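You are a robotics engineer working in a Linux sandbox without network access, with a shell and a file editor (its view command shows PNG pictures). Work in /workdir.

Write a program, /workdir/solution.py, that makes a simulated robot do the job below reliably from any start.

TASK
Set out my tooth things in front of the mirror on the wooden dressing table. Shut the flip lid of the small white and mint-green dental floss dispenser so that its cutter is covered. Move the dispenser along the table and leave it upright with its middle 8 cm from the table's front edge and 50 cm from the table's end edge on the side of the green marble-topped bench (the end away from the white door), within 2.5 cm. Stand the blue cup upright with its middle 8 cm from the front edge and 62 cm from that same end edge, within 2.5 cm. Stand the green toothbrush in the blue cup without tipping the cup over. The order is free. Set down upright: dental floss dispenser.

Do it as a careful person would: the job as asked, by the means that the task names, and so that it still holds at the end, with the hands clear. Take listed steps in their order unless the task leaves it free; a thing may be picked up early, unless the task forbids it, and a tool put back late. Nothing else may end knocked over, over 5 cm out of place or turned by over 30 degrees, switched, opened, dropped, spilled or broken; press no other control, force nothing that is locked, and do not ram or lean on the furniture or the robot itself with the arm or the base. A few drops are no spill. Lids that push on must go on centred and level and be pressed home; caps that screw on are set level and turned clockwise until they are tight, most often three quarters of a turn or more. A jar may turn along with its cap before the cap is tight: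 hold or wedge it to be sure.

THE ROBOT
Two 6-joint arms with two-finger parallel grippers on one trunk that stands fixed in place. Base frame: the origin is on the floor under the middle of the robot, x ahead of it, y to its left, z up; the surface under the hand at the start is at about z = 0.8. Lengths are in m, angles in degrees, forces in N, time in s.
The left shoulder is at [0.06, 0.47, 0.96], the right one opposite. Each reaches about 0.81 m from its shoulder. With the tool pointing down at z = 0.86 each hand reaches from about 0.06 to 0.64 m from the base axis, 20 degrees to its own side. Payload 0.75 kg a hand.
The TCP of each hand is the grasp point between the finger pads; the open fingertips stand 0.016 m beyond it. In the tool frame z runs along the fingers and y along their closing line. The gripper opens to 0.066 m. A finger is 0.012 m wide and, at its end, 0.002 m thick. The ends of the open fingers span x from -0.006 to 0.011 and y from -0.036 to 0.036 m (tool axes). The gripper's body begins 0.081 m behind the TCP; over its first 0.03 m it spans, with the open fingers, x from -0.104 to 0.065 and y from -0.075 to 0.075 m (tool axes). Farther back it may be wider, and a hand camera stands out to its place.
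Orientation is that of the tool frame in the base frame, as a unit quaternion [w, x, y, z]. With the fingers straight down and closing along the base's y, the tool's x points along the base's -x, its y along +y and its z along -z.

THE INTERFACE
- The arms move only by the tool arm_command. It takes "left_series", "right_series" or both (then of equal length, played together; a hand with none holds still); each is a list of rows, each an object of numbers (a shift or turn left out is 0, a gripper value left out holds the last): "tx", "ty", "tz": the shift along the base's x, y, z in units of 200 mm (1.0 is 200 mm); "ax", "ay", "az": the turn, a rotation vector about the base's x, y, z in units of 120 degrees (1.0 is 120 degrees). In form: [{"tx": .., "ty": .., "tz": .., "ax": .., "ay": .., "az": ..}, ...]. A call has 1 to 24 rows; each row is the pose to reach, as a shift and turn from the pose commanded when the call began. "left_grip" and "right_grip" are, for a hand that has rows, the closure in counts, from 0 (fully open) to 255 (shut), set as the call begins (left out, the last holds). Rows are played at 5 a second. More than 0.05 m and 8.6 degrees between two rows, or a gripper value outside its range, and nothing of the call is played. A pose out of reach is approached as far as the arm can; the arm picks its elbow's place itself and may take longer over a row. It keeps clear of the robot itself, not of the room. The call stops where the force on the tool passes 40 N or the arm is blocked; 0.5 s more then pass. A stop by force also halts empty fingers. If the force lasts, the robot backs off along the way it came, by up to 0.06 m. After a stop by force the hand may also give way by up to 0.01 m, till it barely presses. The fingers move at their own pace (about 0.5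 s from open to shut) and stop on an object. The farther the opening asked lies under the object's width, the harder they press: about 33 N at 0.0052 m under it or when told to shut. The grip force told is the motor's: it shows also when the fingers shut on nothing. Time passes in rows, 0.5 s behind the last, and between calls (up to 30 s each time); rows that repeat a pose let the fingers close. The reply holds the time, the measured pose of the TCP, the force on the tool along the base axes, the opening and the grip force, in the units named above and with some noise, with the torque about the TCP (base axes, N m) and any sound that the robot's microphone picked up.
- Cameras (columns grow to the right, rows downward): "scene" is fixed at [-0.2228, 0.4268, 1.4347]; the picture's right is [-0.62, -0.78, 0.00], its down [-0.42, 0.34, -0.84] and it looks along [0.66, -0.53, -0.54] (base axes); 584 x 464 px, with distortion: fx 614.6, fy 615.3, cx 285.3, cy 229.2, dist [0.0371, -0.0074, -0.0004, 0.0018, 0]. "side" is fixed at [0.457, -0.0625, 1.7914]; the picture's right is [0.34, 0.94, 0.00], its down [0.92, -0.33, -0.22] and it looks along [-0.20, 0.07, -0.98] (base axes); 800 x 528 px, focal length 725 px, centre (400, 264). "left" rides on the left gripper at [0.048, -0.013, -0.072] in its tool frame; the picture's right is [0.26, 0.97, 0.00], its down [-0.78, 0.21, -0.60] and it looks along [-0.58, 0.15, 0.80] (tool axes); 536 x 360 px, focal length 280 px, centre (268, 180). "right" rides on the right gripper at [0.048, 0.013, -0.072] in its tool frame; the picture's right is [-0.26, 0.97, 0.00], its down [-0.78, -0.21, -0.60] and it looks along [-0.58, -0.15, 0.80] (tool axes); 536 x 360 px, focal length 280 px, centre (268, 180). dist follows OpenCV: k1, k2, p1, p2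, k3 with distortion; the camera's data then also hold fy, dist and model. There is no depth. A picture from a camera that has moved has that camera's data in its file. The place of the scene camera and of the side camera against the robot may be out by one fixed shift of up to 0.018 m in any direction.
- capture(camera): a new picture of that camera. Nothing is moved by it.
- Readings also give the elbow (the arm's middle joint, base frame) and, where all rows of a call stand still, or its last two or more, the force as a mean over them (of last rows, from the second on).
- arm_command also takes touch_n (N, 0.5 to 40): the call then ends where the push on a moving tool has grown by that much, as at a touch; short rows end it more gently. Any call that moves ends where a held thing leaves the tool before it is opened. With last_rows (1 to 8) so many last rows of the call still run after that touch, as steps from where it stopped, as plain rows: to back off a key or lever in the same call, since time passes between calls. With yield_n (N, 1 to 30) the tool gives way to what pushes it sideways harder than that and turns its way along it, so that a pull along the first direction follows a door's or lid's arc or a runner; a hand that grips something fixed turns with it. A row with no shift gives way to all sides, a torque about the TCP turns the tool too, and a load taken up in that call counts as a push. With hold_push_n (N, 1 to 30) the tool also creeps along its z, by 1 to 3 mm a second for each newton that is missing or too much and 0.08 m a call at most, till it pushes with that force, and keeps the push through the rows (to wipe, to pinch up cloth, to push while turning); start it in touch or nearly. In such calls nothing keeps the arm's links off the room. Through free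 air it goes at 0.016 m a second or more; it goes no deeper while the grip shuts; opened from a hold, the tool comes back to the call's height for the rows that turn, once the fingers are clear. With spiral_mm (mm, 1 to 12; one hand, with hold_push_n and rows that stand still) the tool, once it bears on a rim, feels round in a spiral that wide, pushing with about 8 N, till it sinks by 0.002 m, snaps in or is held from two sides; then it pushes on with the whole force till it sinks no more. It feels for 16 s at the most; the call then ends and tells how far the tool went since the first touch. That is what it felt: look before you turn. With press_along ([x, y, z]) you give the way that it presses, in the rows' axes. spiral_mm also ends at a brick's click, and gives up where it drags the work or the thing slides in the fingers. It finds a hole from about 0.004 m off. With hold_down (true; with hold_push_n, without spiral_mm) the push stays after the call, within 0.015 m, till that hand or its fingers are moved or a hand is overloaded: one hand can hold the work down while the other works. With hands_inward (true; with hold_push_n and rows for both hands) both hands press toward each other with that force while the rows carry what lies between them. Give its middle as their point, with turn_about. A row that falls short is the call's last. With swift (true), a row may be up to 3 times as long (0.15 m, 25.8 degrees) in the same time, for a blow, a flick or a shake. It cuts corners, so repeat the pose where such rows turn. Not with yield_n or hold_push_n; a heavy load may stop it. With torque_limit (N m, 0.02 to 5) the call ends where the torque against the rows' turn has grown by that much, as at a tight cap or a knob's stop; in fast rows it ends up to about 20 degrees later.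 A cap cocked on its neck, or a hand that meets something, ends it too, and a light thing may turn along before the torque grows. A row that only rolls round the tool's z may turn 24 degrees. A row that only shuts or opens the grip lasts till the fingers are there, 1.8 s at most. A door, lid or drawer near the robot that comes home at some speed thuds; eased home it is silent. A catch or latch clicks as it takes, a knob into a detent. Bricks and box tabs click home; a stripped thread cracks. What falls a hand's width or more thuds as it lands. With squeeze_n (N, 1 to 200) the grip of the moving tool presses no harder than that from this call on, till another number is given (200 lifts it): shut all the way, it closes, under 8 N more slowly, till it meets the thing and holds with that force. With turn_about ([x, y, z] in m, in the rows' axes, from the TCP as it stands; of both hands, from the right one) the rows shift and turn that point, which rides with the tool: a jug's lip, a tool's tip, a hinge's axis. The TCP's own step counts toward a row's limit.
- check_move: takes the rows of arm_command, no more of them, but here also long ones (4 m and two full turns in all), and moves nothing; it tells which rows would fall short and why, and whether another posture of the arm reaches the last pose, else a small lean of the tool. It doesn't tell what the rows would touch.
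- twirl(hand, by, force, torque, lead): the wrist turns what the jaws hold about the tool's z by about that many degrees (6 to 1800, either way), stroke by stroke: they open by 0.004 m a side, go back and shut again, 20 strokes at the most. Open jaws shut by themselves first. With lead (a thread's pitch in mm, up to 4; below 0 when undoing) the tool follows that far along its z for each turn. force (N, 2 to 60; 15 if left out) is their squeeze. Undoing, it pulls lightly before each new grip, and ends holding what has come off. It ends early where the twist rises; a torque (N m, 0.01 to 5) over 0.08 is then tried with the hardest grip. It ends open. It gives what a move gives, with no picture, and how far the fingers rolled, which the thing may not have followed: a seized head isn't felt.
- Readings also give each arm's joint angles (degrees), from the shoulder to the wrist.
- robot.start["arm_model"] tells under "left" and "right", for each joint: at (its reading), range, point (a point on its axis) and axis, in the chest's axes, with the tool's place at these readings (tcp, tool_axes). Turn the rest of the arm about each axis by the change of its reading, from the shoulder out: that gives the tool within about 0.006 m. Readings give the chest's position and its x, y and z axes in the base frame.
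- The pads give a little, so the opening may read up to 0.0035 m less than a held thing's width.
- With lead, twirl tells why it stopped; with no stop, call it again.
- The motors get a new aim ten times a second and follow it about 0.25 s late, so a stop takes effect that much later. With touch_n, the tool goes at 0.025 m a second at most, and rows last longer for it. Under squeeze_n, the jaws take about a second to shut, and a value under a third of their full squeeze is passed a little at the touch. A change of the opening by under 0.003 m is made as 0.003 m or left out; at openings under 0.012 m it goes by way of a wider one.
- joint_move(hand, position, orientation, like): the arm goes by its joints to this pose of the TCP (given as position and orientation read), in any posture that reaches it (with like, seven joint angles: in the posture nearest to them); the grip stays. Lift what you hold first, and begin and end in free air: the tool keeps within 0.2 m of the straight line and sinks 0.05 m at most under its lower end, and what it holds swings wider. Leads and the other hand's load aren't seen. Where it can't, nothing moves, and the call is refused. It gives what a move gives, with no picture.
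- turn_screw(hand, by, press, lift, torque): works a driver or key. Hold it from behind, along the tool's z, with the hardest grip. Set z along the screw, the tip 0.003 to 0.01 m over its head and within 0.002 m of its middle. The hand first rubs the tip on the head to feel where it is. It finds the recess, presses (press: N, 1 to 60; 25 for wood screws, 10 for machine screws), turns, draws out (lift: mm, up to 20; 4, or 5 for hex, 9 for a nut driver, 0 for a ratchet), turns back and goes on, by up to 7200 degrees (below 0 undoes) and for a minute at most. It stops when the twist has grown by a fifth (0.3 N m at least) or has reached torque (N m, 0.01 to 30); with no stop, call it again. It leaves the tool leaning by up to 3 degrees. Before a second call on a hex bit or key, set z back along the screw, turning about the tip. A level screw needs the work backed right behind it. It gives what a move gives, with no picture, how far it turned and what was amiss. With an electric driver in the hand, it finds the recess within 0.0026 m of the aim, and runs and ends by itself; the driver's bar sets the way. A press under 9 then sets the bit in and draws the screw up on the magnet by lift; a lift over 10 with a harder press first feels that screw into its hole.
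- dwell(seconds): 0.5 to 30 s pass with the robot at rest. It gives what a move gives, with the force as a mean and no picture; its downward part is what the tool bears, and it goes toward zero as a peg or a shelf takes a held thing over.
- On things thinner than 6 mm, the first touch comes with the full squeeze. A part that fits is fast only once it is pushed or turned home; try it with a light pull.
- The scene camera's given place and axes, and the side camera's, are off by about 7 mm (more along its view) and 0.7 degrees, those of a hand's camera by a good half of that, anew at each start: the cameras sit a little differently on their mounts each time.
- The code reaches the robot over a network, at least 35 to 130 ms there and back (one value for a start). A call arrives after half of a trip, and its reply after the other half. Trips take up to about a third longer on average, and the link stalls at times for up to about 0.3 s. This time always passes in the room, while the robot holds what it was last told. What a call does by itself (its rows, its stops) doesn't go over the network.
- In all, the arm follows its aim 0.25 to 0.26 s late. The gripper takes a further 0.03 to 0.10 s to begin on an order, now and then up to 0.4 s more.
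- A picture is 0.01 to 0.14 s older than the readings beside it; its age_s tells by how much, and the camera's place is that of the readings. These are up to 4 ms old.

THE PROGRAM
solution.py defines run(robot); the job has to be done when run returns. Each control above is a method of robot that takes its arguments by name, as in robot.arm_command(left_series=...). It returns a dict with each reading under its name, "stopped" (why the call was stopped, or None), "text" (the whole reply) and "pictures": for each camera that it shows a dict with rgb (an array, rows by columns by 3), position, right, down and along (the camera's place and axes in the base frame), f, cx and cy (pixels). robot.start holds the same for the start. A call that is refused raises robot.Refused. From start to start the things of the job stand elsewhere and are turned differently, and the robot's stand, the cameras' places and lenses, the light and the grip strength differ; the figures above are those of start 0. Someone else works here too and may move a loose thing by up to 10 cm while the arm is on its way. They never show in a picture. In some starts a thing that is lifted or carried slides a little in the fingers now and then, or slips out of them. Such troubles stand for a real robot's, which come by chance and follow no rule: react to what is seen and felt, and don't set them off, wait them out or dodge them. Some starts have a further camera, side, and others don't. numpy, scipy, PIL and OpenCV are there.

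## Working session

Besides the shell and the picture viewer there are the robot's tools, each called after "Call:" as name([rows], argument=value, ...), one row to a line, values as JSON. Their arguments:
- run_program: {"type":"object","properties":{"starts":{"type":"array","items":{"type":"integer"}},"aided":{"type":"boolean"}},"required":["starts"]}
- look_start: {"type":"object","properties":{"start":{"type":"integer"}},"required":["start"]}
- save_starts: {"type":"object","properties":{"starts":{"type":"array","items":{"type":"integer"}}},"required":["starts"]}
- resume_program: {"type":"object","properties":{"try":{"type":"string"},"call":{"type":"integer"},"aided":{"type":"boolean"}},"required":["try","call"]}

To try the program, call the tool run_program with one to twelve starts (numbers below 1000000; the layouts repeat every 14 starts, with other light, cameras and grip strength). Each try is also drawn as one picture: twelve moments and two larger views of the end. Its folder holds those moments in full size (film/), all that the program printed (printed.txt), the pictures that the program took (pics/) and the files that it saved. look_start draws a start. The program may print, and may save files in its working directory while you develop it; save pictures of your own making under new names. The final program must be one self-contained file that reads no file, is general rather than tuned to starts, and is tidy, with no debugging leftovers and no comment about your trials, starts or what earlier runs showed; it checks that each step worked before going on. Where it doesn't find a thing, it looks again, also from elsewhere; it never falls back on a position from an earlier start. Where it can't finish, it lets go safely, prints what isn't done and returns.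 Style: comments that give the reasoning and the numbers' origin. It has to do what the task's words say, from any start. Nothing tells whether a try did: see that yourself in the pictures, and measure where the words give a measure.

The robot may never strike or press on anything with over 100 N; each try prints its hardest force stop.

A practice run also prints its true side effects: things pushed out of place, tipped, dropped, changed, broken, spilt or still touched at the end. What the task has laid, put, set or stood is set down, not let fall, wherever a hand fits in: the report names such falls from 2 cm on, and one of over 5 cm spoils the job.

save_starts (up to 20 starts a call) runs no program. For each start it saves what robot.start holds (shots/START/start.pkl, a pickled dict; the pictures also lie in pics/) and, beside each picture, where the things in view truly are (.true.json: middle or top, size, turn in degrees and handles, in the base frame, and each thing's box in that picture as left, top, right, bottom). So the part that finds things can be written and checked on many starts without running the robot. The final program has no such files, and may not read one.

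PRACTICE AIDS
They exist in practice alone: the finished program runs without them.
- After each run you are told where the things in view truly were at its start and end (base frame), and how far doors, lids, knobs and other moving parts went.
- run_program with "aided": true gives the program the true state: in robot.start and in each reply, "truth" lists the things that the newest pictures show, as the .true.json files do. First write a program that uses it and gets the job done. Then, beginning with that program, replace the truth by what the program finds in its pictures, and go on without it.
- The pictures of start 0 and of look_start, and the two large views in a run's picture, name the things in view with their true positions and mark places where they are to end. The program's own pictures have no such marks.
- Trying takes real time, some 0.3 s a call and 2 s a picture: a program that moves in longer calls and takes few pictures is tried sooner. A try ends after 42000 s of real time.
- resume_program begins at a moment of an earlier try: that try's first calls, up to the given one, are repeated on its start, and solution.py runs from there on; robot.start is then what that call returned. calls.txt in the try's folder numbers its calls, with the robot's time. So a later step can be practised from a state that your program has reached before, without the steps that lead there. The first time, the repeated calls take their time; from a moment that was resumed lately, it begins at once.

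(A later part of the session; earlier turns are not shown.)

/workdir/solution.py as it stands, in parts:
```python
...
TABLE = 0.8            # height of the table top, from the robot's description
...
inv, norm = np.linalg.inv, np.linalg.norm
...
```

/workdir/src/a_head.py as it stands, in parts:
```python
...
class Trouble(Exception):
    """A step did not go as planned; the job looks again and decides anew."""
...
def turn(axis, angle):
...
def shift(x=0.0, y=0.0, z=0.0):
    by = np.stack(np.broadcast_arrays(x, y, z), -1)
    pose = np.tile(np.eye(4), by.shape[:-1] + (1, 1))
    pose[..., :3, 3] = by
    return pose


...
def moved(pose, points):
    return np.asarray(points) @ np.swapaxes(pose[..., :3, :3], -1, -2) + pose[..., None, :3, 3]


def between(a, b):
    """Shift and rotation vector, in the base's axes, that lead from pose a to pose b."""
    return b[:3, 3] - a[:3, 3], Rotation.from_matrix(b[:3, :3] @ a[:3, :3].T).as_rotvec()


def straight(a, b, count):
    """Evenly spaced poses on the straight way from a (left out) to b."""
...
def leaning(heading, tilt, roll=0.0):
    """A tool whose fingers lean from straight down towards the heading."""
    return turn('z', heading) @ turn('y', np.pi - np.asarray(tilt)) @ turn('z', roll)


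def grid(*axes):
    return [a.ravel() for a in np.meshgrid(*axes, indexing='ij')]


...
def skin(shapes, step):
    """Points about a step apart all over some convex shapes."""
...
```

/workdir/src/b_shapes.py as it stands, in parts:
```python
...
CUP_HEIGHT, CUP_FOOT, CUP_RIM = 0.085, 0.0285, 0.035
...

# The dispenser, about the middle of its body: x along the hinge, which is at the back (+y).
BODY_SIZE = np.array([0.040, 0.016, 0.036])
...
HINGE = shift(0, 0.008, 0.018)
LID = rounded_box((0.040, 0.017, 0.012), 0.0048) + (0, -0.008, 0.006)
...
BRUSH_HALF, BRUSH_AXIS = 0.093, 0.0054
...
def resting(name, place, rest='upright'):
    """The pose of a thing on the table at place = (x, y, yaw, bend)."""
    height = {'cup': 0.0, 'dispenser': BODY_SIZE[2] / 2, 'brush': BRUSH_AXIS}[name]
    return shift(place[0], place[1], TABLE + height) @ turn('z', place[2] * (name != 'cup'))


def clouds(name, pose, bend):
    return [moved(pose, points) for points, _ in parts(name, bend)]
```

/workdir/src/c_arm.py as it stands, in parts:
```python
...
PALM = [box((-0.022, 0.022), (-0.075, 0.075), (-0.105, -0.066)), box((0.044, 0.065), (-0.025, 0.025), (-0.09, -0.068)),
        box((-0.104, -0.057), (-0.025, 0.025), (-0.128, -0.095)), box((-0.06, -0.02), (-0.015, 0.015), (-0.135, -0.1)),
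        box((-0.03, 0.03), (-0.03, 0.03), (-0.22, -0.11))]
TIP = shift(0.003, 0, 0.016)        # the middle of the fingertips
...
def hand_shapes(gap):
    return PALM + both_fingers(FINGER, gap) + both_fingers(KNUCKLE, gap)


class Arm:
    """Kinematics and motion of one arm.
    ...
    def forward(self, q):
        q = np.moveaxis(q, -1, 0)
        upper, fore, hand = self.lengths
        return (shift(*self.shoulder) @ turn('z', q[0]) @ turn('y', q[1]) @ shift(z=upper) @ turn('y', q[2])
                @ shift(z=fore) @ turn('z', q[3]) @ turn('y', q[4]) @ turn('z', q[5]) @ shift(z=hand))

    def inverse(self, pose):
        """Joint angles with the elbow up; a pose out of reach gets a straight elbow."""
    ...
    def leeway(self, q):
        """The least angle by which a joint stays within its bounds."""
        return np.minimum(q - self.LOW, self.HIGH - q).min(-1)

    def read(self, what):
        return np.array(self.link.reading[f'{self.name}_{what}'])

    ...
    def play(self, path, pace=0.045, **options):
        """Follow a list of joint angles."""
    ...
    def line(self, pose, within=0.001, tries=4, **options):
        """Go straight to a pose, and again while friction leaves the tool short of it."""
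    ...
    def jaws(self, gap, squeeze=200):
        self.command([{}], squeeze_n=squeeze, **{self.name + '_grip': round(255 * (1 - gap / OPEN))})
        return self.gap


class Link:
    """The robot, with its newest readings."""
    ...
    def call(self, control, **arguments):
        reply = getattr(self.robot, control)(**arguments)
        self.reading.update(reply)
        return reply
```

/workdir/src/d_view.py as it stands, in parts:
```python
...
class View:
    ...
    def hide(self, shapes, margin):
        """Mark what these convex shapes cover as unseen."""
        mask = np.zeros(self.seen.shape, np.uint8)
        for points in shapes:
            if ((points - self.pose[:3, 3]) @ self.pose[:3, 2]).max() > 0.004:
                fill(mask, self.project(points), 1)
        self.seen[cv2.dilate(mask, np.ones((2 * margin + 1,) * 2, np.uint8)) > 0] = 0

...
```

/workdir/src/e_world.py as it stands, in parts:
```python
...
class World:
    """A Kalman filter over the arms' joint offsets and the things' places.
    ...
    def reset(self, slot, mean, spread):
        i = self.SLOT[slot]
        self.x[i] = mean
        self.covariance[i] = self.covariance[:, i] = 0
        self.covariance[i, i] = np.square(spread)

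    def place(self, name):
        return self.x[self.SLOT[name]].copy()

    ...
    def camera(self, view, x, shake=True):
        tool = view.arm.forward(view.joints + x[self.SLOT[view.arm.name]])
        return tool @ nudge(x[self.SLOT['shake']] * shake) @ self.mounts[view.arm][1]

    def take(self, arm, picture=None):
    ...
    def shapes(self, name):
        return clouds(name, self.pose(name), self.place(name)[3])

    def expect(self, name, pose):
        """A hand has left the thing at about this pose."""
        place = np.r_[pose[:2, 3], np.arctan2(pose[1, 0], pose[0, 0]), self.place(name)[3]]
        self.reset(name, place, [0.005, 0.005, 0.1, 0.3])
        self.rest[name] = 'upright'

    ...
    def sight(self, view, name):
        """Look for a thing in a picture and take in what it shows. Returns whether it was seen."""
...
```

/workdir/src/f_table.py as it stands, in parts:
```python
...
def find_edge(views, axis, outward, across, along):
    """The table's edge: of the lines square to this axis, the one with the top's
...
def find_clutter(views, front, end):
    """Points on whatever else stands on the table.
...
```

View /workdir/view/a.png

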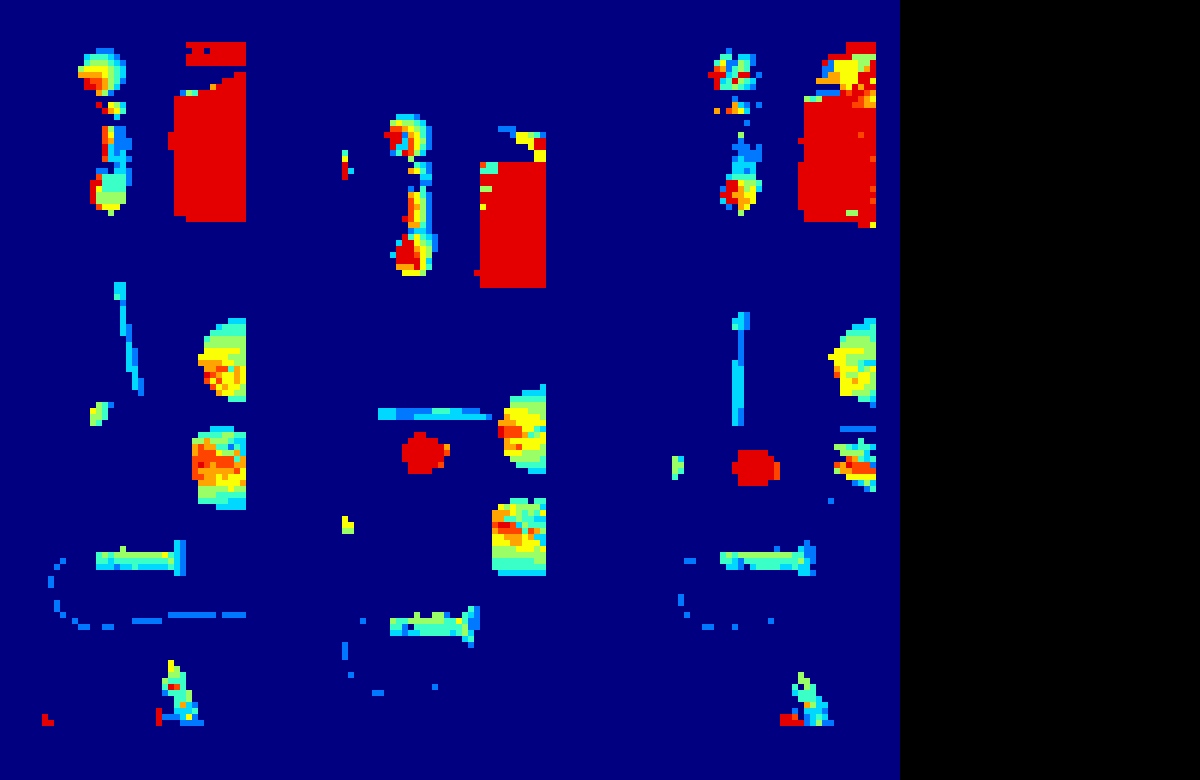

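```bash
cd /workdir; cat > src/g_plan.py <<'E'
# ---------------------------------------------------------------- planning

def fingertips(at, heading, tilt, roll=0.0):
    """The tool with the middle of its fingertips at the pose "at"; angles in degrees."""
    return at @ leaning(rad(heading), rad(tilt), rad(roll)) @ inv(TIP)


def grasps(name):
    """The ways to hold a thing, as tool poses in its own frame, and a small cost for each."""
    if name == 'dispenser':     # by its narrow sides, which leaves the lid free
        tilt, roll = grid([-45, -30, -15, 0, 15, 30, 45], [0, 180])
        return fingertips(np.eye(4), 90, tilt, roll) @ shift(z=0.005), abs(tilt) / 450
    if name == 'cup':           # wider than the jaws, so by its wall, 22 mm under the rim
        around, tilt = grid(np.arange(0, 360, 20), [-25, 0, 25])
        tilt, around, roll = np.tile(tilt, 2), np.tile(around, 2), np.repeat([0, 180], len(tilt))
        wall = shift(CUP_RIM - 0.001, 0, CUP_HEIGHT) @ turn('y', np.arctan2(CUP_RIM - CUP_FOOT, CUP_HEIGHT))
        return fingertips(turn('z', rad(around)) @ wall @ shift(z=-0.022), 90, tilt, roll), abs(tilt) / 150
    # The brush: far enough up that the fingers stay out of the cup, with the tips at the table.
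    tilt, roll = grid([0, 15, 30, 42], [0, 180])
    return fingertips(shift(0.02, 0, 0.005 * np.sin(rad(tilt)) - BRUSH_AXIS), 180, tilt, roll), abs(tilt - 25) / 300


OPENING = {'dispenser': 0.060, 'cup': 0.030, 'brush': 0.028}        # 1 cm of play on either side
STAND_OFF = shift(z=-0.06)      # from here the hand camera has the thing close and between the fingers

# The lid is far stiffer than the dispenser is heavy. So one hand holds the body
# from the front while the other's shut fingertips roll the lid over from behind.
# Both lean so far that the motor blocks pass, and no farther, for the cameras' sake.
HOLD = fingertips(np.eye(4), 90, 48) @ shift(z=0.005)
# The fingertips' way round the hinge (back, up), which keeps them on the lid's top near its free edge.
SWEEP = np.array([(0.028, 0.0), (0.016, 0.0), (0.012, 0.005), (0.005, 0.012), (-0.004, 0.016), (-0.0115, 0.014)])
PUSH = fingertips(HINGE @ shift(0, *SWEEP.T), -90, 58)

CELL, FIELD_LOW, FIELD_SIZE = 0.003, np.array([-0.135, -0.105, -0.25]), np.array([78, 71, 100])


def field_cells(points):
    return tuple(np.moveaxis(np.clip((points - FIELD_LOW) / CELL + 0.5, 0, FIELD_SIZE - 1).astype(int), -1, 0))


@lru_cache
def hand_field(gap):
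    """The distance to the hand, on a grid that reaches 3 cm beyond it in the tool frame."""
    empty = np.ones(FIELD_SIZE, bool)
    empty[field_cells(skin(hand_shapes(gap), CELL / 2))] = False
    return distance_transform_edt(empty) * CELL


class Planner:
    """Rates poses and ways by their "ease": 1 with ample room and joint travel
    to spare, 0 at a touch or at a joint's bound."""

    AMPLE_ROOM, AMPLE_ANGLE = 0.02, rad(20)
    ENOUGH = 0.3                # 6 mm, twice what the hand's place is in doubt by
    NEAR, DEEP = 0.15, 0.32     # the hands stay off the robot's own foot, and short of the mirror

    def __init__(self, world, front, clutter):
        self.world, self.arms, self.front, self.clutter = world, world.arms, front, clutter

    def obstacles(self, *without):
        things = [skin(self.world.shapes(name), 0.007) for name in self.world.rest if name not in without]
        return np.vstack([self.clutter] + things)

    def hand_ease(self, arm, tools, gap, obstacles):
        palm = moved(tools, np.vstack(PALM))
        room = np.minimum.reduce([palm[..., 2] - TABLE, palm[..., 0] - self.NEAR, self.front + self.DEEP - palm[..., 0]])
        ease = np.minimum(arm.leeway(arm.inverse(tools)) / self.AMPLE_ANGLE, room.min(-1) / self.AMPLE_ROOM)
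        flat, tools = np.minimum(ease, 1).ravel(), tools.reshape(-1, 4, 4)
        hopeful = np.flatnonzero(flat > 0)
        for some in np.array_split(hopeful, len(hopeful) // 100 + 1) * (len(hopeful) > 0):
            middles = tools[some, :3, 3] - 0.1 * tools[some, :3, 2]     # all of the hand is within 0.13 m of these
            close = ((obstacles > middles.min(0) - 0.15) & (obstacles < middles.max(0) + 0.15)).all(1)
            distance = hand_field(gap)[field_cells(moved(inv(tools[some]), obstacles[close]))].min(1, initial=1)
            flat[some] = np.minimum(flat[some], distance / self.AMPLE_ROOM)
        return flat.reshape(ease.shape)

    def reach_ease(self, arm, tools, gap, obstacles):
        """As hand_ease, but also for the way in along the fingers."""
        return np.minimum(*(self.hand_ease(arm, at, gap, obstacles) for at in (tools, tools @ STAND_OFF)))

    def thing_ease(self, name, poses, obstacles):
        points = moved(poses, skin(clouds(name, np.eye(4), self.world.place(name)[3]), 0.012))
        distance = cKDTree(obstacles).query(points, distance_upper_bound=self.AMPLE_ROOM)[0]
        return np.minimum(distance.min(-1) / self.AMPLE_ROOM, 1)

    def grasp_ease(self, name, poses, obstacles):
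        """Indexed by pose, arm and grasp."""
        tools = poses[:, None] @ grasps(name)[0]
        return np.stack([self.reach_ease(arm, tools, OPENING[name], obstacles) for arm in self.arms], 1)

    def lid_ease(self, poses, obstacles):
        """For shutting the lid; indexed by the dispenser's pose and the arm that holds it."""
        hold = [self.reach_ease(arm, poses @ HOLD, OPENING['dispenser'], obstacles) for arm in self.arms]
        push = [self.reach_ease(arm, poses[:, None] @ PUSH[[0, -1]], 0.0, obstacles).min(1) for arm in self.arms]
        return np.minimum(hold, push[::-1]).T

    def spots(self, name, yaws):
        """Poses all over the free middle of the table, well in from its edge."""
        x, y, yaw = grid(self.front + np.arange(0.06, 0.22, 0.03), np.arange(-0.24, 0.28, 0.04), rad(yaws))
        poses = shift(x, y) @ turn('z', yaw) @ resting(name, np.zeros(4))
        return poses[moved(poses, np.vstack(clouds(name, np.eye(4), 0)))[..., 0].min(1) > self.front + 0.025]

    def way(self, name, arm, grasp, target, obstacles):
        """The easiest low way for a thing to a pose on the table: straight or bowed
        round what stands between, and over it only at need. Returns its ease and poses."""
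        start = self.world.pose(name)
        by, about = between(start, target)
        height, bow = grid([0.014, 0.028, 0.1], [0, 0.03, -0.03, 0.06, -0.06, 0.1, -0.1])
        count = int(max(norm(by) / 0.02, norm(about) / rad(12), 5)) + 1
        level = np.concatenate([start[None], straight(start, target, count)])
        aside = bow[:, None] * np.sin(np.linspace(0, np.pi, count + 1)) / max(norm(by), 0.05)
        poses = shift(-by[1] * aside, by[0] * aside, height[:, None]) @ level
        ease = np.minimum.reduce([self.hand_ease(arm, poses @ grasp, OPENING[name], obstacles),
                                  self.thing_ease(name, poses, obstacles) + 0.2,
                                  (poses[..., 0, 3] - min(self.front + 0.04, start[0, 3])) / self.AMPLE_ROOM + 1]).min(1)
        best = np.argmax(np.where(ease > self.ENOUGH, ease - 6 * height - abs(bow), ease - 9))
        return ease[best], poses[best]

    def move(self, name, targets, worth, ignoring=(), last_is_free=False):
        """The next move that brings a thing towards one of the targets: to it, or to a
        spot from which another grasp or the other hand goes on. Returns (arm, grasp,
        pose, way) or None. A last move through free air needs no way along the table."""
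        obstacles, start = self.obstacles(name, *ignoring), self.world.pose(name)
        tools, cost = grasps(name)
        # A thing that stands close by another has to be taken all the same.
        here = self.grasp_ease(name, start[None], obstacles)[0] + 0.15

        def at(poses, obstacles):
            return np.minimum(self.grasp_ease(name, poses, obstacles), self.thing_ease(name, poses, obstacles)[:, None, None])

        there = np.minimum(at(targets, self.obstacles(name, 'cup') if last_is_free else obstacles), worth[:, None, None])
        poses, ease = targets, np.minimum(here, there)
        if ease.max() < 0.6:
            spots = self.spots(name, np.arange(0, 360, 180 if name == 'cup' else 30))
            halfway = at(spots, obstacles)
            onward = np.minimum(halfway, there.max(0)).max((1, 2))
            poses = np.concatenate([targets, spots])
            ease = np.concatenate([ease, np.minimum(np.minimum(here, halfway), onward[:, None, None])])
        swing = Rotation.from_matrix(poses[:, :3, :3] @ start[:3, :3].T).magnitude()
        effort = 0.4 * norm(poses[:, :3, 3] - start[:3, 3], axis=1) + 0.05 * swing + 0.4 * (np.arange(len(poses)) >= len(targets))
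        score = np.where(ease > self.ENOUGH, ease - cost - effort[:, None, None], -np.inf)
        options = []
        for _ in range(20):
            i, a, g = np.unravel_index(score.argmax(), score.shape)
            if score[i, a, g] <= max([option[0] for option in options], default=-np.inf):
                break
            if last_is_free and i < len(targets):
                room, way = 1, None
            else:
                room, way = self.way(name, self.arms[a], tools[g], poses[i], obstacles)
            if room > self.ENOUGH:
                loss = max(ease[i, a, g] - room, 0) + (way is not None and 6 * (way[0, 2, 3] - start[2, 3]))
                options.append((score[i, a, g] - loss, self.arms[a], tools[g], poses[i], way))
            score[i, a, g] = -np.inf
        return max(options, key=lambda option: option[0])[1:] if options else None


E
cat > src/h_job.py <<'E'
# ---------------------------------------------------------------- the job

class Job:
    # From the task: so far from the front edge, and from the end edge by the bench (the robot's left).
    GOALS = {'dispenser': (0.08, 0.50), 'cup': (0.08, 0.62)}
    CLOSE_ENOUGH = 0.012        # half of the 2.5 cm allowed; the rest is for the measuring
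    SQUEEZE = {'dispenser': 20, 'cup': 15, 'brush': 25}

    def __init__(self, robot):
        self.link = Link(robot)
        self.arms = Arm(self.link, 'left'), Arm(self.link, 'right')
        self.world = World(self.link, self.arms)
        self.back = np.inf

    # ------------------------------------------------------------ getting about

    def travel(self, arm, pose, load=np.zeros((0, 3))):
        """Go up, across and down to a pose, with the hand and its load above all that stands about."""
        tops = [points[:, 2].max() for name in self.world.rest for points in self.world.shapes(name)]
        height = max(tops + [TABLE + CUP_HEIGHT]) + 0.03
        start, first, last = arm.pose, arm.q, arm.inverse(pose)
        count = int(max(abs(last - first).max() / rad(8), norm(pose[:3, 3] - start[:3, 3]) / 0.04)) + 2
        across = arm.forward(np.linspace(first, last, count))
        across[:, :3, 3] = np.linspace(start[:3, 3], pose[:3, 3], count)
        extent = moved(across, np.vstack(hand_shapes(arm.gap) + [load]))
        across[:, 2, 3] += np.maximum(height - extent[..., 2].min(1), 0)
        across[:, 0, 3] -= np.maximum(extent[..., 0].max(1) - self.back, 0)
        ends = [straight(a, b, int(norm(between(a, b)[0]) / 0.04) + 1) for a, b in ((start, across[0]), (across[-1], pose))]
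        arm.play(arm.inverse(np.concatenate([ends[0], across[1:], ends[1]])))

    def park(self, arm):
        pose = shift(0.25, 0.42 * arm.side, 1.1) @ leaning(0, 0)
        if norm(between(arm.pose, pose)[0]) > 0.03:
            self.travel(arm, pose)

    def other(self, arm):
        return self.arms[arm is self.arms[0]]

    # ------------------------------------------------------------ looking

    def look(self, arm):
        """Take a picture and take in the things that it shows. Returns their names."""
        world, seen = self.world, []
        view = world.take(arm)
        for name in ('cup', 'dispenser', 'brush'):      # the tall ones first, as they hide the others
            if world.sight(view, name):
                seen.append(name)
            view.pose = world.camera(view, world.x)
            if name in seen or (name == 'cup' and name in world.rest):
                view.hide(world.shapes(name), 3)
        world.views.append(view)
        return seen

    def viewpoint(self, arm, target, heading, tilt, roll, distance):
        """The tool pose that has a point in the free middle of the hand camera's picture."""
        pose = leaning(rad(heading), rad(tilt), rad(roll))
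        pose[..., :3, 3] = target - pose[..., :3, :3] @ (self.world.mounts[arm][1][:3, 3] + distance * np.array([-0.3, 0, 0.954]))
        return pose

    def survey(self):
        """Look over the table in varied postures, which also tells the joints' offsets."""
        world = self.world
        for arm in self.arms:
            self.look(arm)
        self.park(self.arms[1])
        for arm in self.arms:
            side = arm.side
            for y, heading, tilt, roll, distance in ((0, 55, 5, 0, 0.3), (0.03, 20, 30, 40, 0.28), (-0.02, 100, 25, -80, 0.28),
                                                     (-0.08, 55, 35, 100, 0.3), (0.06, 70, 20, -150, 0.3), (0.18, 30, 0, 0, 0.3)):
                self.travel(arm, self.viewpoint(arm, (0.38, y * side - 0.03, TABLE), -heading * side, tilt, roll * side, distance))
                self.look(arm)
            if side > 0:        # the corner by the bench
                for x, y, heading, tilt, roll in ((0.38, 0.4, 0, 0, 0), (0.36, 0.6, 40, 0, 0), (0.38, 0.6, 0, 15, -60)):
                    self.travel(arm, self.viewpoint(arm, (x, y, TABLE), heading, tilt, roll, 0.34))
                    self.look(arm)
                self.park(arm)
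        for view in world.views:
            view.pose = world.camera(view, world.x, shake=False)
        front, _ = find_edge(world.views, 0, -1, np.arange(0.15, 0.5, 0.002), np.arange(-0.4, 0.5, 0.01))
        end, _ = find_edge(world.views, 1, 1, np.arange(0.35, 0.9, 0.002), front + np.arange(0.02, 0.4, 0.005))
        self.goals = {name: np.array([front + depth, end - along]) for name, (depth, along) in self.GOALS.items()}
        clutter = find_clutter(world.views, front, end)
        for name in world.rest:
            clutter = clutter[cKDTree(skin(world.shapes(name), 0.007)[:, :2]).query(clutter[:, :2])[0] > 0.025]
        self.planner = Planner(world, front, clutter)
        self.back = front + Planner.DEEP

    def find(self, name):
        """Look for a thing: where it was last, then all along the table."""
        raise Trouble('lost ' + name)

    # ------------------------------------------------------------ holding

    def confirm(self, arm, name, planned):
        """Look at a thing from close by. It may have been moved since the plan was made."""
        if name not in self.look(arm):
            self.world.rest.pop(name)
            raise Trouble(f'the {name} is not where it was')
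        by, about = between(planned, self.world.pose(name))
        if norm(by) > 0.012 or norm(about) > rad(12):
            raise Trouble(f'the {name} has moved')

    def approach(self, arm, name, grasp, gap):
        planned = self.world.pose(name)
        arm.jaws(gap)
        self.travel(arm, planned @ grasp @ STAND_OFF)
        self.confirm(arm, name, planned)

    def grip(self, arm, name, grasp):
        """Close in on a thing and take it. Returns the tool's pose in the thing's frame."""
        planned = self.world.pose(name)
        arm.line(planned @ grasp @ shift(z=-0.03), tries=1)
        self.look(arm)
        arm.line(self.world.pose(name) @ grasp)
        arm.jaws(0, self.SQUEEZE[name])
        return inv(self.world.pose(name)) @ arm.pose

    def let_go(self, arm, name):
        arm.jaws(OPENING[name])
        arm.line(arm.pose @ STAND_OFF, tries=1)

    def carry(self, name, arm, grasp, target, way):
        self.park(self.other(arm))
        self.approach(arm, name, grasp, OPENING[name])
        grasp = self.grip(arm, name, grasp)
        arm.play(arm.inverse(way @ grasp))
        arm.line(shift(z=0.006) @ target @ grasp, within=0.002, tries=2)
        arm.line(shift(z=-0.002) @ target @ grasp, tries=3)
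        self.world.expect(name, arm.pose @ inv(grasp))
        self.let_go(arm, name)
        self.confirm(arm, name, target)

    def bring(self, name, options):
        """Make one move towards the targets that options(obstacles) lists with their worth."""
        move = self.planner.move(name, *options(self.planner.obstacles(name)))
        if move is None:
            raise Trouble('no plan for ' + name)
        self.carry(name, *move)

    # ------------------------------------------------------------ the steps

    def shut_lid(self):
        world, planner = self.world, self.planner
        ease = planner.lid_ease(world.pose('dispenser')[None], planner.obstacles('dispenser'))[0]
        if ease.max() < 0.45:
            def stations(obstacles):
                poses = planner.spots('dispenser', [-40, -20, 0, 20, 40, 140, 160, 180, 200, 220])
                ease = planner.lid_ease(poses, obstacles).max(1)
                return poses[ease > 0.5], ease[ease > 0.5]
            return self.bring('dispenser', stations)
        holder = self.arms[ease.argmax()]
        pusher = self.other(holder)
        self.park(pusher)
        self.approach(holder, 'dispenser', HOLD, OPENING['dispenser'])
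        self.approach(pusher, 'dispenser', PUSH[0], 0.05)
        self.grip(holder, 'dispenser', HOLD)
        self.look(pusher)
        pusher.jaws(0)
        pose = world.pose('dispenser')
        for push in PUSH:
            pusher.line(pose @ push, tries=2)
            note(self, pusher, pose)
        for down in (0.003, 0.006, 0.01):
            pusher.line(shift(z=-down) @ pose @ PUSH[-1], tries=1)
            note(self, pusher, pose)
        pusher.line(shift(z=0.015) @ pose @ PUSH[-1], tries=1)
        pusher.line(pose @ PUSH[0] @ STAND_OFF, tries=1)
        self.let_go(holder, 'dispenser')
        world.expect('dispenser', pose)
        world.x[world.SLOT['dispenser'][3]] = 0
        self.look(holder)
        pusher.jaws(0.05)
        self.look(pusher)

    def set_out(self, name):
        poses = shift(*self.goals[name]) @ turn('z', rad(np.arange(0, 360, 15))) @ resting(name, np.zeros(4))
        self.bring(name, lambda obstacles: (poses, np.ones(len(poses))))

    def stand_brush(self):
        world = self.world

        def in_cup(around):
            tail = turn('z', around) @ shift(-0.012, 0, 0.009)
            return world.pose('cup') @ tail @ turn('y', rad(22 - 90)) @ shift(BRUSH_HALF)

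        targets = in_cup(rad(np.arange(0, 360, 15)))
        move = self.planner.move('brush', targets, np.ones(len(targets)), last_is_free=True)
        if move is None:
            raise Trouble('no plan for the brush')
        arm, grasp, target, way = move
        if way is not None:
            return self.carry('brush', *move)
        self.park(self.other(arm))
        self.approach(arm, 'brush', grasp, OPENING['brush'])
        grasp = self.grip(arm, 'brush', grasp)
        load = moved(inv(grasp), np.vstack(clouds('brush', np.eye(4), 0)))
        world.rest.pop('brush')
        self.travel(arm, shift(z=0.095) @ target @ grasp, load)
        arm.line(shift(z=0.095) @ target @ grasp, within=0.002, tries=2)
        world.take(arm)
        arm.line(shift(z=0.02) @ target @ grasp, within=0.002, tries=2)
        arm.line(target @ grasp, tries=2)
        world.take(arm)
        self.let_go(arm, 'brush')
        world.take(arm)
        arm.line(arm.pose @ shift(z=-0.05), tries=1)
        arm.line(shift(z=0.08) @ arm.pose, tries=1)
        self.standing = True

    def run(self):
        world = self.world
        self.standing = False
        self.survey()
        for _ in range(12):
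            if abs(world.place('dispenser')[3]) > rad(8):
                self.shut_lid()
            elif norm(world.place('dispenser')[:2] - self.goals['dispenser']) > self.CLOSE_ENOUGH:
                self.set_out('dispenser')
            elif norm(world.place('cup')[:2] - self.goals['cup']) > self.CLOSE_ENOUGH:
                self.set_out('cup')
            elif not self.standing:
                self.stand_brush()
            else:
                break


E
cat > dev/hook.py <<'E'
import pickle,time,os,sys,traceback
np.set_printoptions(precision=1,suppress=True,linewidth=220,floatmode='fixed',sign=' ')
NAMES={'cup':'rinse cup','dispenser':'dental floss box','brush':'toothbrush','lid':'dental floss box lid'}
LOG=[];TRUTH={};OUT=open('dev.txt','w')
def say(*a): print(f'[{len(LOG)-1}]',*a,file=OUT,flush=True)
_call=Link.call
def _logged(self,control,**kw):
    if not LOG: LOG.append(('start',{},self.robot.start));TRUTH.update({t['name']:t for t in self.robot.start.get('truth',[]) or []})
    o=_call(self,control,**kw);LOG.append((control,kw,o));TRUTH.update({t['name']:t for t in o.get('truth',[]) or []})
    if o.get('stopped'): say('STOPPED',o['stopped'])
    if 'sound' in o['text'].lower(): say('SOUND',[l for l in o['text'].split('\n') if 'sound' in l.lower()])
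    return o
Link.call=_logged
def tr(n):
    t=TRUTH.get(NAMES[n],{});return ' '.join(str(t[k]) for k in('centre','yaw','tilt','now') if k in t)
def note(job,arm,pose):
    job.link.call('capture',camera='scene')
    say('  tip',(inv(pose@HINGE)@arm.pose@TIP)[:3,3]*1000,arm.read('ft_force'),'lid',tr('lid'),'| body',tr('dispenser'))
def _wrap(cls,name,before=None,after=None):
    f=getattr(cls,name)
    def g(self,*a,**k):
        t=time.process_time()
        if before: before(self,*a,**k)
        r=f(self,*a,**k)
        if after: after(self,r,time.process_time()-t,*a,**k)
        return r
    setattr(cls,name,g)
def _pl(P): return np.r_[P[:3,3]*1000,np.degrees(np.arctan2(P[1,0],P[0,0]))]
def _tool(P): return 'head %.0f tilt %.0f'%(np.degrees(np.arctan2(P[1,2],P[0,2])),np.degrees(np.arccos(np.clip(-P[2,2],-1,1))))
_wrap(Job,'look',after=lambda s,r,t,arm,*a,**k: say(' look',arm.name,' | '.join(f"{n} {s.world.place(n)*[1000,1000,57.3,57.3]} {tr(n)}" for n in r)) if hasattr(s,'planner') else None)
_wrap(Job,'survey',after=lambda s,r,t: say('surveyed',{k:v*1000 for k,v in s.goals.items()},np.degrees(s.world.x[:12]),'%.0fs'%t,*[f"\n    {n} {s.world.place(n)*[1000,1000,57.3,57.3]} {tr(n)}" for n in s.world.rest]))
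_wrap(Planner,'move',after=lambda s,r,t,name,*a,**k: say('plan',name,'%.0fs'%t,k,*([r[0].name,_tool(s.world.pose(name)@r[1]),'to',_pl(r[2]),'lift',None if r[3] is None else round((r[3][0,2,3]-r[2][2,3])*1000)] if r else ['NONE'])))
_wrap(Job,'grip',after=lambda s,r,t,arm,name,grasp: say('grip',arm.name,name,'gap',arm.gap,'err',between(r,grasp)[0]*1000))
for _n in ('shut_lid','set_out','stand_brush'): _wrap(Job,_n,before=lambda s,*a,_n=_n: say('==',_n,*a))
def run(robot):
    try: Job(robot).run()
    except Exception: say(traceback.format_exc()[-900:]);print(traceback.format_exc()[-200:])
    finally: pickle.dump(LOG,open('log.pkl','wb'))
E
cat > tools/sim.py <<'E'
# offline planning on true layouts
import sys,pickle,time,glob,json
exec(''.join(open(f).read() for f in sorted(glob.glob('src/[a-h]_*.py'))))
np.set_printoptions(precision=0,suppress=True,linewidth=220,floatmode='fixed',sign=' ')
NAMES={'cup':'rinse cup','dispenser':'dental floss box','brush':'toothbrush'}
def _pl(P): return np.r_[P[:2,3]*1000,np.degrees(np.arctan2(P[1,0],P[0,0]))]
def _tool(P): return '%.0f/%.0f'%(np.degrees(np.arctan2(P[1,2],P[0,2])),np.degrees(np.arccos(np.clip(-P[2,2],-1,1))))
class R: pass
class Sim(Job):
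    def survey(s): pass
    def park(s,arm): pass
    def carry(s,name,arm,grasp,target,way):
        print('  ',name[0],arm.name[0],_tool(s.world.pose(name)@grasp),_pl(target),round((way[0,2,3]-target[2,3])*1000),end=';');s.world.expect(name,target)
    def approach(s,arm,name,grasp,gap):
        if name=='brush': print('   BRUSH',arm.name[0],_tool(s.world.pose(name)@grasp),end=';');s.standing=True
        else: print('   LID',arm.name[0],end=';');s.world.x[29]=0
        raise StopIteration
for seed in map(int,sys.argv[1:]):
    s=seed%14;T={}
    for f in glob.glob(f'shots/{s}/pics/*.true.json'):
        for t in json.load(open(f))['things']: T[t['name']]=t
    top=T['dressing table']['top'];f,e=top[0]-.092,top[1]+.72
    r=R();r.start=pickle.load(open(f'shots/{s}/start.pkl','rb'));J=Sim(r);W=J.world
    for n in NAMES: W.reset(n,np.r_[T[NAMES[n]]['centre'][:2],rad(T[NAMES[n]]['yaw']),rad(110)*(n=='dispenser')],.001);W.rest[n]='upright'
    C=np.load('view/clutter_009_start0.npy');C=C[(C[:,0]>.25)|(C[:,1]>-.34)|(C[:,1]<-.82)]+[f,e,0]
    J.planner=Planner(W,f,C);J.goals={name: np.array([f + d, e - a]) for name, (d, a) in J.GOALS.items()};J.standing=False
    print(seed,end=':');t=time.time()
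    for _ in range(10):
        try:
            if abs(W.place('dispenser')[3]) > rad(8): J.shut_lid()
            elif norm(W.place('dispenser')[:2] - J.goals['dispenser']) > .012: J.set_out('dispenser')
            elif norm(W.place('cup')[:2] - J.goals['cup']) > .012: J.set_out('cup')
            elif not J.standing: J.stand_brush()
            else: break
        except StopIteration: pass
        except Trouble as x: print('  FAIL',x,end='');break
    print(' %.0fs'%(time.time()-t),flush=True)
E
python3 tools/sim.py 0 1 2 3 4 5 6 > /tmp/a & python3 tools/sim.py 7 8 9 10 11 12 13 > /tmp/b; wait; cat /tmp/a /tmp/b
```

```text
0:   d l -24/30 [ 330.  120.    0.] 100;   LID r;   d l 90/0 [ 350.  160.    0.] 14;   c r 40/4 [ 350.   40.    0.] 14;   BRUSH l -80/30; 1s
1:   d r 3/30 [ 330.  120.  180.] 28;   LID l;   d l -90/0 [ 350.   60.  180.] 14;   c r -80/4 [350. -60.   0.] 14;   BRUSH l 100/0; 1s
2:   d l -121/15 [ 330.  120.  180.] 14;   LID l;   d l -90/0 [ 350.  160.  180.] 14;   c r 40/4 [ 350.   40.    0.] 14;   BRUSH l -88/30; 1s
3:   d l -16/15 [ 360.  120.  180.] 28;   LID l;   d l -90/0 [ 350.  110.  180.] 14;   c r 20/4 [350. -10.   0.] 14;   BRUSH l 177/0; 1s
4:   d r -165/0 [450. -80.   0.] 14;   LID r;   d r 90/30 [350. 110. -30.] 28;   c r 20/4 [350. -10.   0.] 14;   BRUSH l 79/15; 2s
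5:   d r -34/15 [ 360.   40.    0.] 14;   LID r;   d l 90/0 [ 350.  110.    0.] 14;   c r 20/4 [350. -10.   0.] 14;   BRUSH l 95/0; 1s
6:   d r -111/0 [360. -40.   0.] 14;   LID r;   d r 90/30 [ 350.   60.    0.] 14;   c r 180/4 [350. -60.   0.] 14;   BRUSH l -84/30; 1s
7:   d r -146/15 [ 330.   80.  120.] 14;   d l -150/45 [330. -40. 180.] 28;   LID l;   d l -90/45 [ 350.   60.  180.] 28;   c r 20/4 [350. -60.   0.] 14;   BRUSH l 0/0; 5s
8:   d r -139/0 [ 330.    0.    0.] 14;   LID r;   d l -90/15 [ 350.   60.    0.] 14;   c r 180/4 [350. -60.   0.] 14;   BRUSH l -89/30; 1s
9:   d r -64/0 [ 330. -120.  180.] 14;   LID l;   d l -90/30 [ 350.  160.  180.] 28;   c l -100/4 [ 350.   40.    0.] 14;   BRUSH l 0/0; 1s
10:   d l -32/30 [ 380.   80.    0.] 28;   LID r;   d l 90/0 [400. 160. -45.] 14;   c r 81/25 [ 400.   40.    0.] 14;   BRUSH l -91/15; 1s
11:   d r 3/15 [ 330.   40.  180.] 14;   LID l;   d l -90/0 [ 350.   60.  180.] 14;   c r 180/4 [350. -60.   0.] 14;   BRUSH l 68/0; 1s
12:   d r -134/0 [ 330.    0.    0.] 14;   LID r;   d l 90/0 [ 350.  110.    0.] 28;   c r 20/4 [350. -10.   0.] 14;  FAIL no plan for the brush 2s
13:   d r -175/0 [330. -80.  60.] 14;   d l -30/15 [ 330.   80.    0.] 14;   LID r;   d l 90/0 [ 350.   60.    0.] 14;   c r 180/4 [350. -60.   0.] 14;   BRUSH l 69/0; 2s
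```

```bash
cd /workdir; cat > tools/mk.sh <<'E'
#!/bin/bash
cd /workdir; cat src/[a-h]_*.py dev/hook.py > solution.py; python3 -m pyflakes solution.py 2>/dev/null | grep -v redefinition; python3 -c "compile(open('solution.py').read(),'s','exec')"
E
chmod +x tools/mk.sh; tools/mk.sh
```

```text
(no output)
```

Call:
run_program(starts=[2,8], aided=true)

```text
start 2: the program ran to its end; ended at 168 s after 111 calls; force stops 0; side effects: floss4 tipped; picture: runs/010_start2/film.png
truly, at the start (base frame, m): dental floss box lid middle [0.352, -0.013, 0.842], turned to 110.0 degrees (shut 0.0, open 130.0); dental floss box middle [0.36, 0.001, 0.818], turned 149.0 degrees; dressing table top [0.362, -0.06, 0.8], turned -90.0 degrees; rinse cup middle [0.408, -0.091, 0.843], turned 111.0 degrees; toothbrush middle [0.443, 0.114, 0.808], turned 92.0 degrees; curling iron switch middle [0.396, -0.23, 0.841], slid to 0.0 (shut 0.0, open 0.022); curling iron middle [0.513, -0.23, 0.821], turned 0.0 degrees; mirror face middle [0.623, 0.1, 1.035], turned to 0.0 degrees (shut 0.0, open 40.0); hair wax jar lid middle [0.4, 0.382, 0.843], turned -91.0 degrees; nail polish bottle cap middle [0.574, -0.078, 0.855], turned -85.0 degrees; nail polish bottle cap middle [0.574, -0.042, 0.855], turned -82.0 degrees; curling iron clamp middle [0.546, -0.23, 0.844], turned to -0.0 degrees (shut 0.0, open 25.0); hair wax jar middle [0.4, 0.382, 0.823], turned -91.0 degrees; nail polish bottle middle [0.574, -0.078, 0.825], turned -85.0 degrees; lighted mirror dial middle [0.586, 0.1, 0.835], turned to 0.0 degrees (shut 0.0, open 120.0); nail polish bottle middle [0.574, -0.042, 0.825], turned -82.0 degrees
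truly, at the end (base frame, m): dental floss box lid middle [0.336, 0.117, 0.81], turned to 12.7 degrees (shut 0.0, open 130.0); dental floss box middle [0.337, 0.091, 0.808], turned -178.0 degrees; dressing table top [0.362, -0.06, 0.8], turned -90.0 degrees; rinse cup middle [0.408, -0.091, 0.843], turned 111.0 degrees; toothbrush middle [0.443, 0.114, 0.808], turned 92.0 degrees; lighted mirror dial middle [0.586, 0.1, 0.835], turned to 0.0 degrees (shut 0.0, open 120.0); hair wax jar lid middle [0.4, 0.382, 0.843], turned -91.0 degrees; hair wax jar middle [0.4, 0.382, 0.823], turned -91.0 degrees; nail polish bottle cap middle [0.574, -0.042, 0.855], turned -82.0 degrees; nail polish bottle middle [0.574, -0.042, 0.825], turned -82.0 degrees; lighted mirror middle [0.622, 0.1, 0.918], turned -90.0 degrees; nail polish bottle cap middle [0.574, -0.078, 0.855], turned -85.0 degrees; nail polish bottle middle [0.574, -0.078, 0.825], turned -85.0 degrees; nail polish bottle cap middle [0.61, -0.043, 0.855], turned -94.0 degrees; nail polish bottle middle [0.61, -0.043, 0.825], turned -94.0 degrees; mirror face middle [0.623, 0.1, 1.035], turned to 0.0 degrees (shut 0.0, open 40.0)
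truly, parts that move: dental floss box lid turns from 0 (shut) to 130 (open) degrees: 110 at the start, 11.2 to 110.1 on the way, 12.7 at the end; curling iron switch slides from 0 (shut) to 22 (open) mm: 0 at the start, 0 to 0 on the way, 0 at the end; mirror face turns from 0 (shut) to 40 (open) degrees: 0 at the start, 0 to 0 on the way, 0 at the end; curling iron clamp turns from 0 (shut) to 25 (open) degrees: -0 at the start, -0 to -0 on the way, -0 at the end; lighted mirror dial turns from 0 (shut) to 120 (open) degrees: 0 at the start, 0 to 0 on the way, 0 at the end; hair dryer switch slides from 0 (shut) to 24 (open) mm: -0 at the start, -0 to -0 on the way, -0 at the end; center dresser drawer slides from 0 (shut) to 328 (open) mm: 0 at the start, 0 to 0 on the way, 0 at the end; heated roller set switch slides from 0 (shut) to 16 (open) mm: 0 at the start, 0 to 0 on the way, 0 at the end
me, planned)
    ~~~~~~~~~~~~^^^^^^^^^^^^^^^^^^^^
  File "solution.py", line 915, in confirm
    raise Trouble(f'the {name} is not where it was')
<run_path>.Trouble: the dispenser is not where it was

start 8: the program ran to its end; ended at 380 s after 264 calls; force stops 0; side effects: none; picture: runs/010_start8/film.png
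truly, at the start (base frame, m): dental floss box lid middle [0.371, -0.071, 0.842], turned to 110.0 degrees (shut 0.0, open 130.0); dental floss box middle [0.384, -0.06, 0.818], turned 131.0 degrees; dressing table top [0.362, -0.16, 0.8], turned -90.0 degrees; rinse cup middle [0.397, -0.18, 0.843], turned 27.0 degrees; toothbrush middle [0.451, 0.071, 0.808], turned 91.0 degrees; curling iron switch middle [0.396, -0.33, 0.841], slid to 0.0 (shut 0.0, open 0.022); hair wax jar lid middle [0.4, 0.282, 0.843], turned -91.0 degrees; hair wax jar middle [0.4, 0.282, 0.823], turned -91.0 degrees; mirror face middle [0.623, 0.0, 1.035], turned to 0.0 degrees (shut 0.0, open 40.0); nail polish bottle cap middle [0.574, -0.178, 0.855], turned -85.0 degrees; nail polish bottle cap middle [0.574, -0.142, 0.855], turned -82.0 degrees; curling iron middle [0.513, -0.33, 0.821], turned 0.0 degrees; curling iron clamp middle [0.546, -0.33, 0.844], turned to -0.0 degrees (shut 0.0, open 25.0); nail polish bottle middle [0.574, -0.178, 0.825], turned -85.0 degrees; nail polish bottle middle [0.574, -0.142, 0.825], turned -82.0 degrees; nail polish bottle cap middle [0.61, -0.178, 0.855], turned -81.0 degrees
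truly, at the end (base frame, m): dental floss box lid middle [0.394, 0.039, 0.844], turned to 12.7 degrees (shut 0.0, open 130.0); dental floss box middle [0.394, 0.038, 0.818], turned 0.0 degrees; dressing table top [0.362, -0.16, 0.8], turned -90.0 degrees; rinse cup middle [0.397, -0.18, 0.843], turned 27.0 degrees; toothbrush middle [0.451, 0.071, 0.808], turned 91.0 degrees; hair wax jar lid middle [0.4, 0.282, 0.843], turned -91.0 degrees; hair wax jar middle [0.4, 0.282, 0.823], turned -91.0 degrees; lighted mirror dial middle [0.586, 0.0, 0.835], turned to 0.0 degrees (shut 0.0, open 120.0); heated roller set switch middle [0.528, 0.29, 0.841], slid to 0.0 (shut 0.0, open 0.016); nail polish bottle cap middle [0.574, -0.142, 0.855], turned -82.0 degrees; nail polish bottle middle [0.574, -0.142, 0.825], turned -82.0 degrees; heated roller middle [0.577, 0.274, 0.861], turned -90.0 degrees; claw hair clip jaw middle [0.396, 0.362, 0.815], turned to -0.0 degrees (shut 0.0, open 38.0); claw hair clip middle [0.416, 0.361, 0.822], turned -92.0 degrees; lighted mirror middle [0.622, 0.0, 0.918], turned -90.0 degrees; nail polish bottle cap middle [0.574, -0.178, 0.855], turned -85.0 degrees
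truly, parts that move: dental floss box lid turns from 0 (shut) to 130 (open) degrees: 110 at the start, 8.1 to 110.1 on the way, 12.7 at the end; curling iron switch slides from 0 (shut) to 22 (open) mm: 0 at the start, 0 to 0 on the way, 0 at the end; mirror face turns from 0 (shut) to 40 (open) degrees: 0 at the start, 0 to 0 on the way, 0 at the end; curling iron clamp turns from 0 (shut) to 25 (open) degrees: -0 at the start, -0 to -0 on the way, -0 at the end; hair dryer switch slides from 0 (shut) to 24 (open) mm: -0 at the start, -0 to -0 on the way, -0 at the end; lighted mirror dial turns from 0 (shut) to 120 (open) degrees: 0 at the start, 0 to 0 on the way, 0 at the end; heated roller set switch slides from 0 (shut) to 16 (open) mm: 0 at the start, 0 to 0 on the way, 0 at the end; claw hair clip jaw turns from 0 (shut) to 38 (open) degrees: -0 at the start, -0 to -0 on the way, -0 at the end
self.confirm(arm, name, planned)
    ~~~~~~~~~~~~^^^^^^^^^^^^^^^^^^^^
  File "solution.py", line 918, in confirm
    raise Trouble(f'the {name} has moved')
<run_path>.Trouble: the dispenser has moved
```

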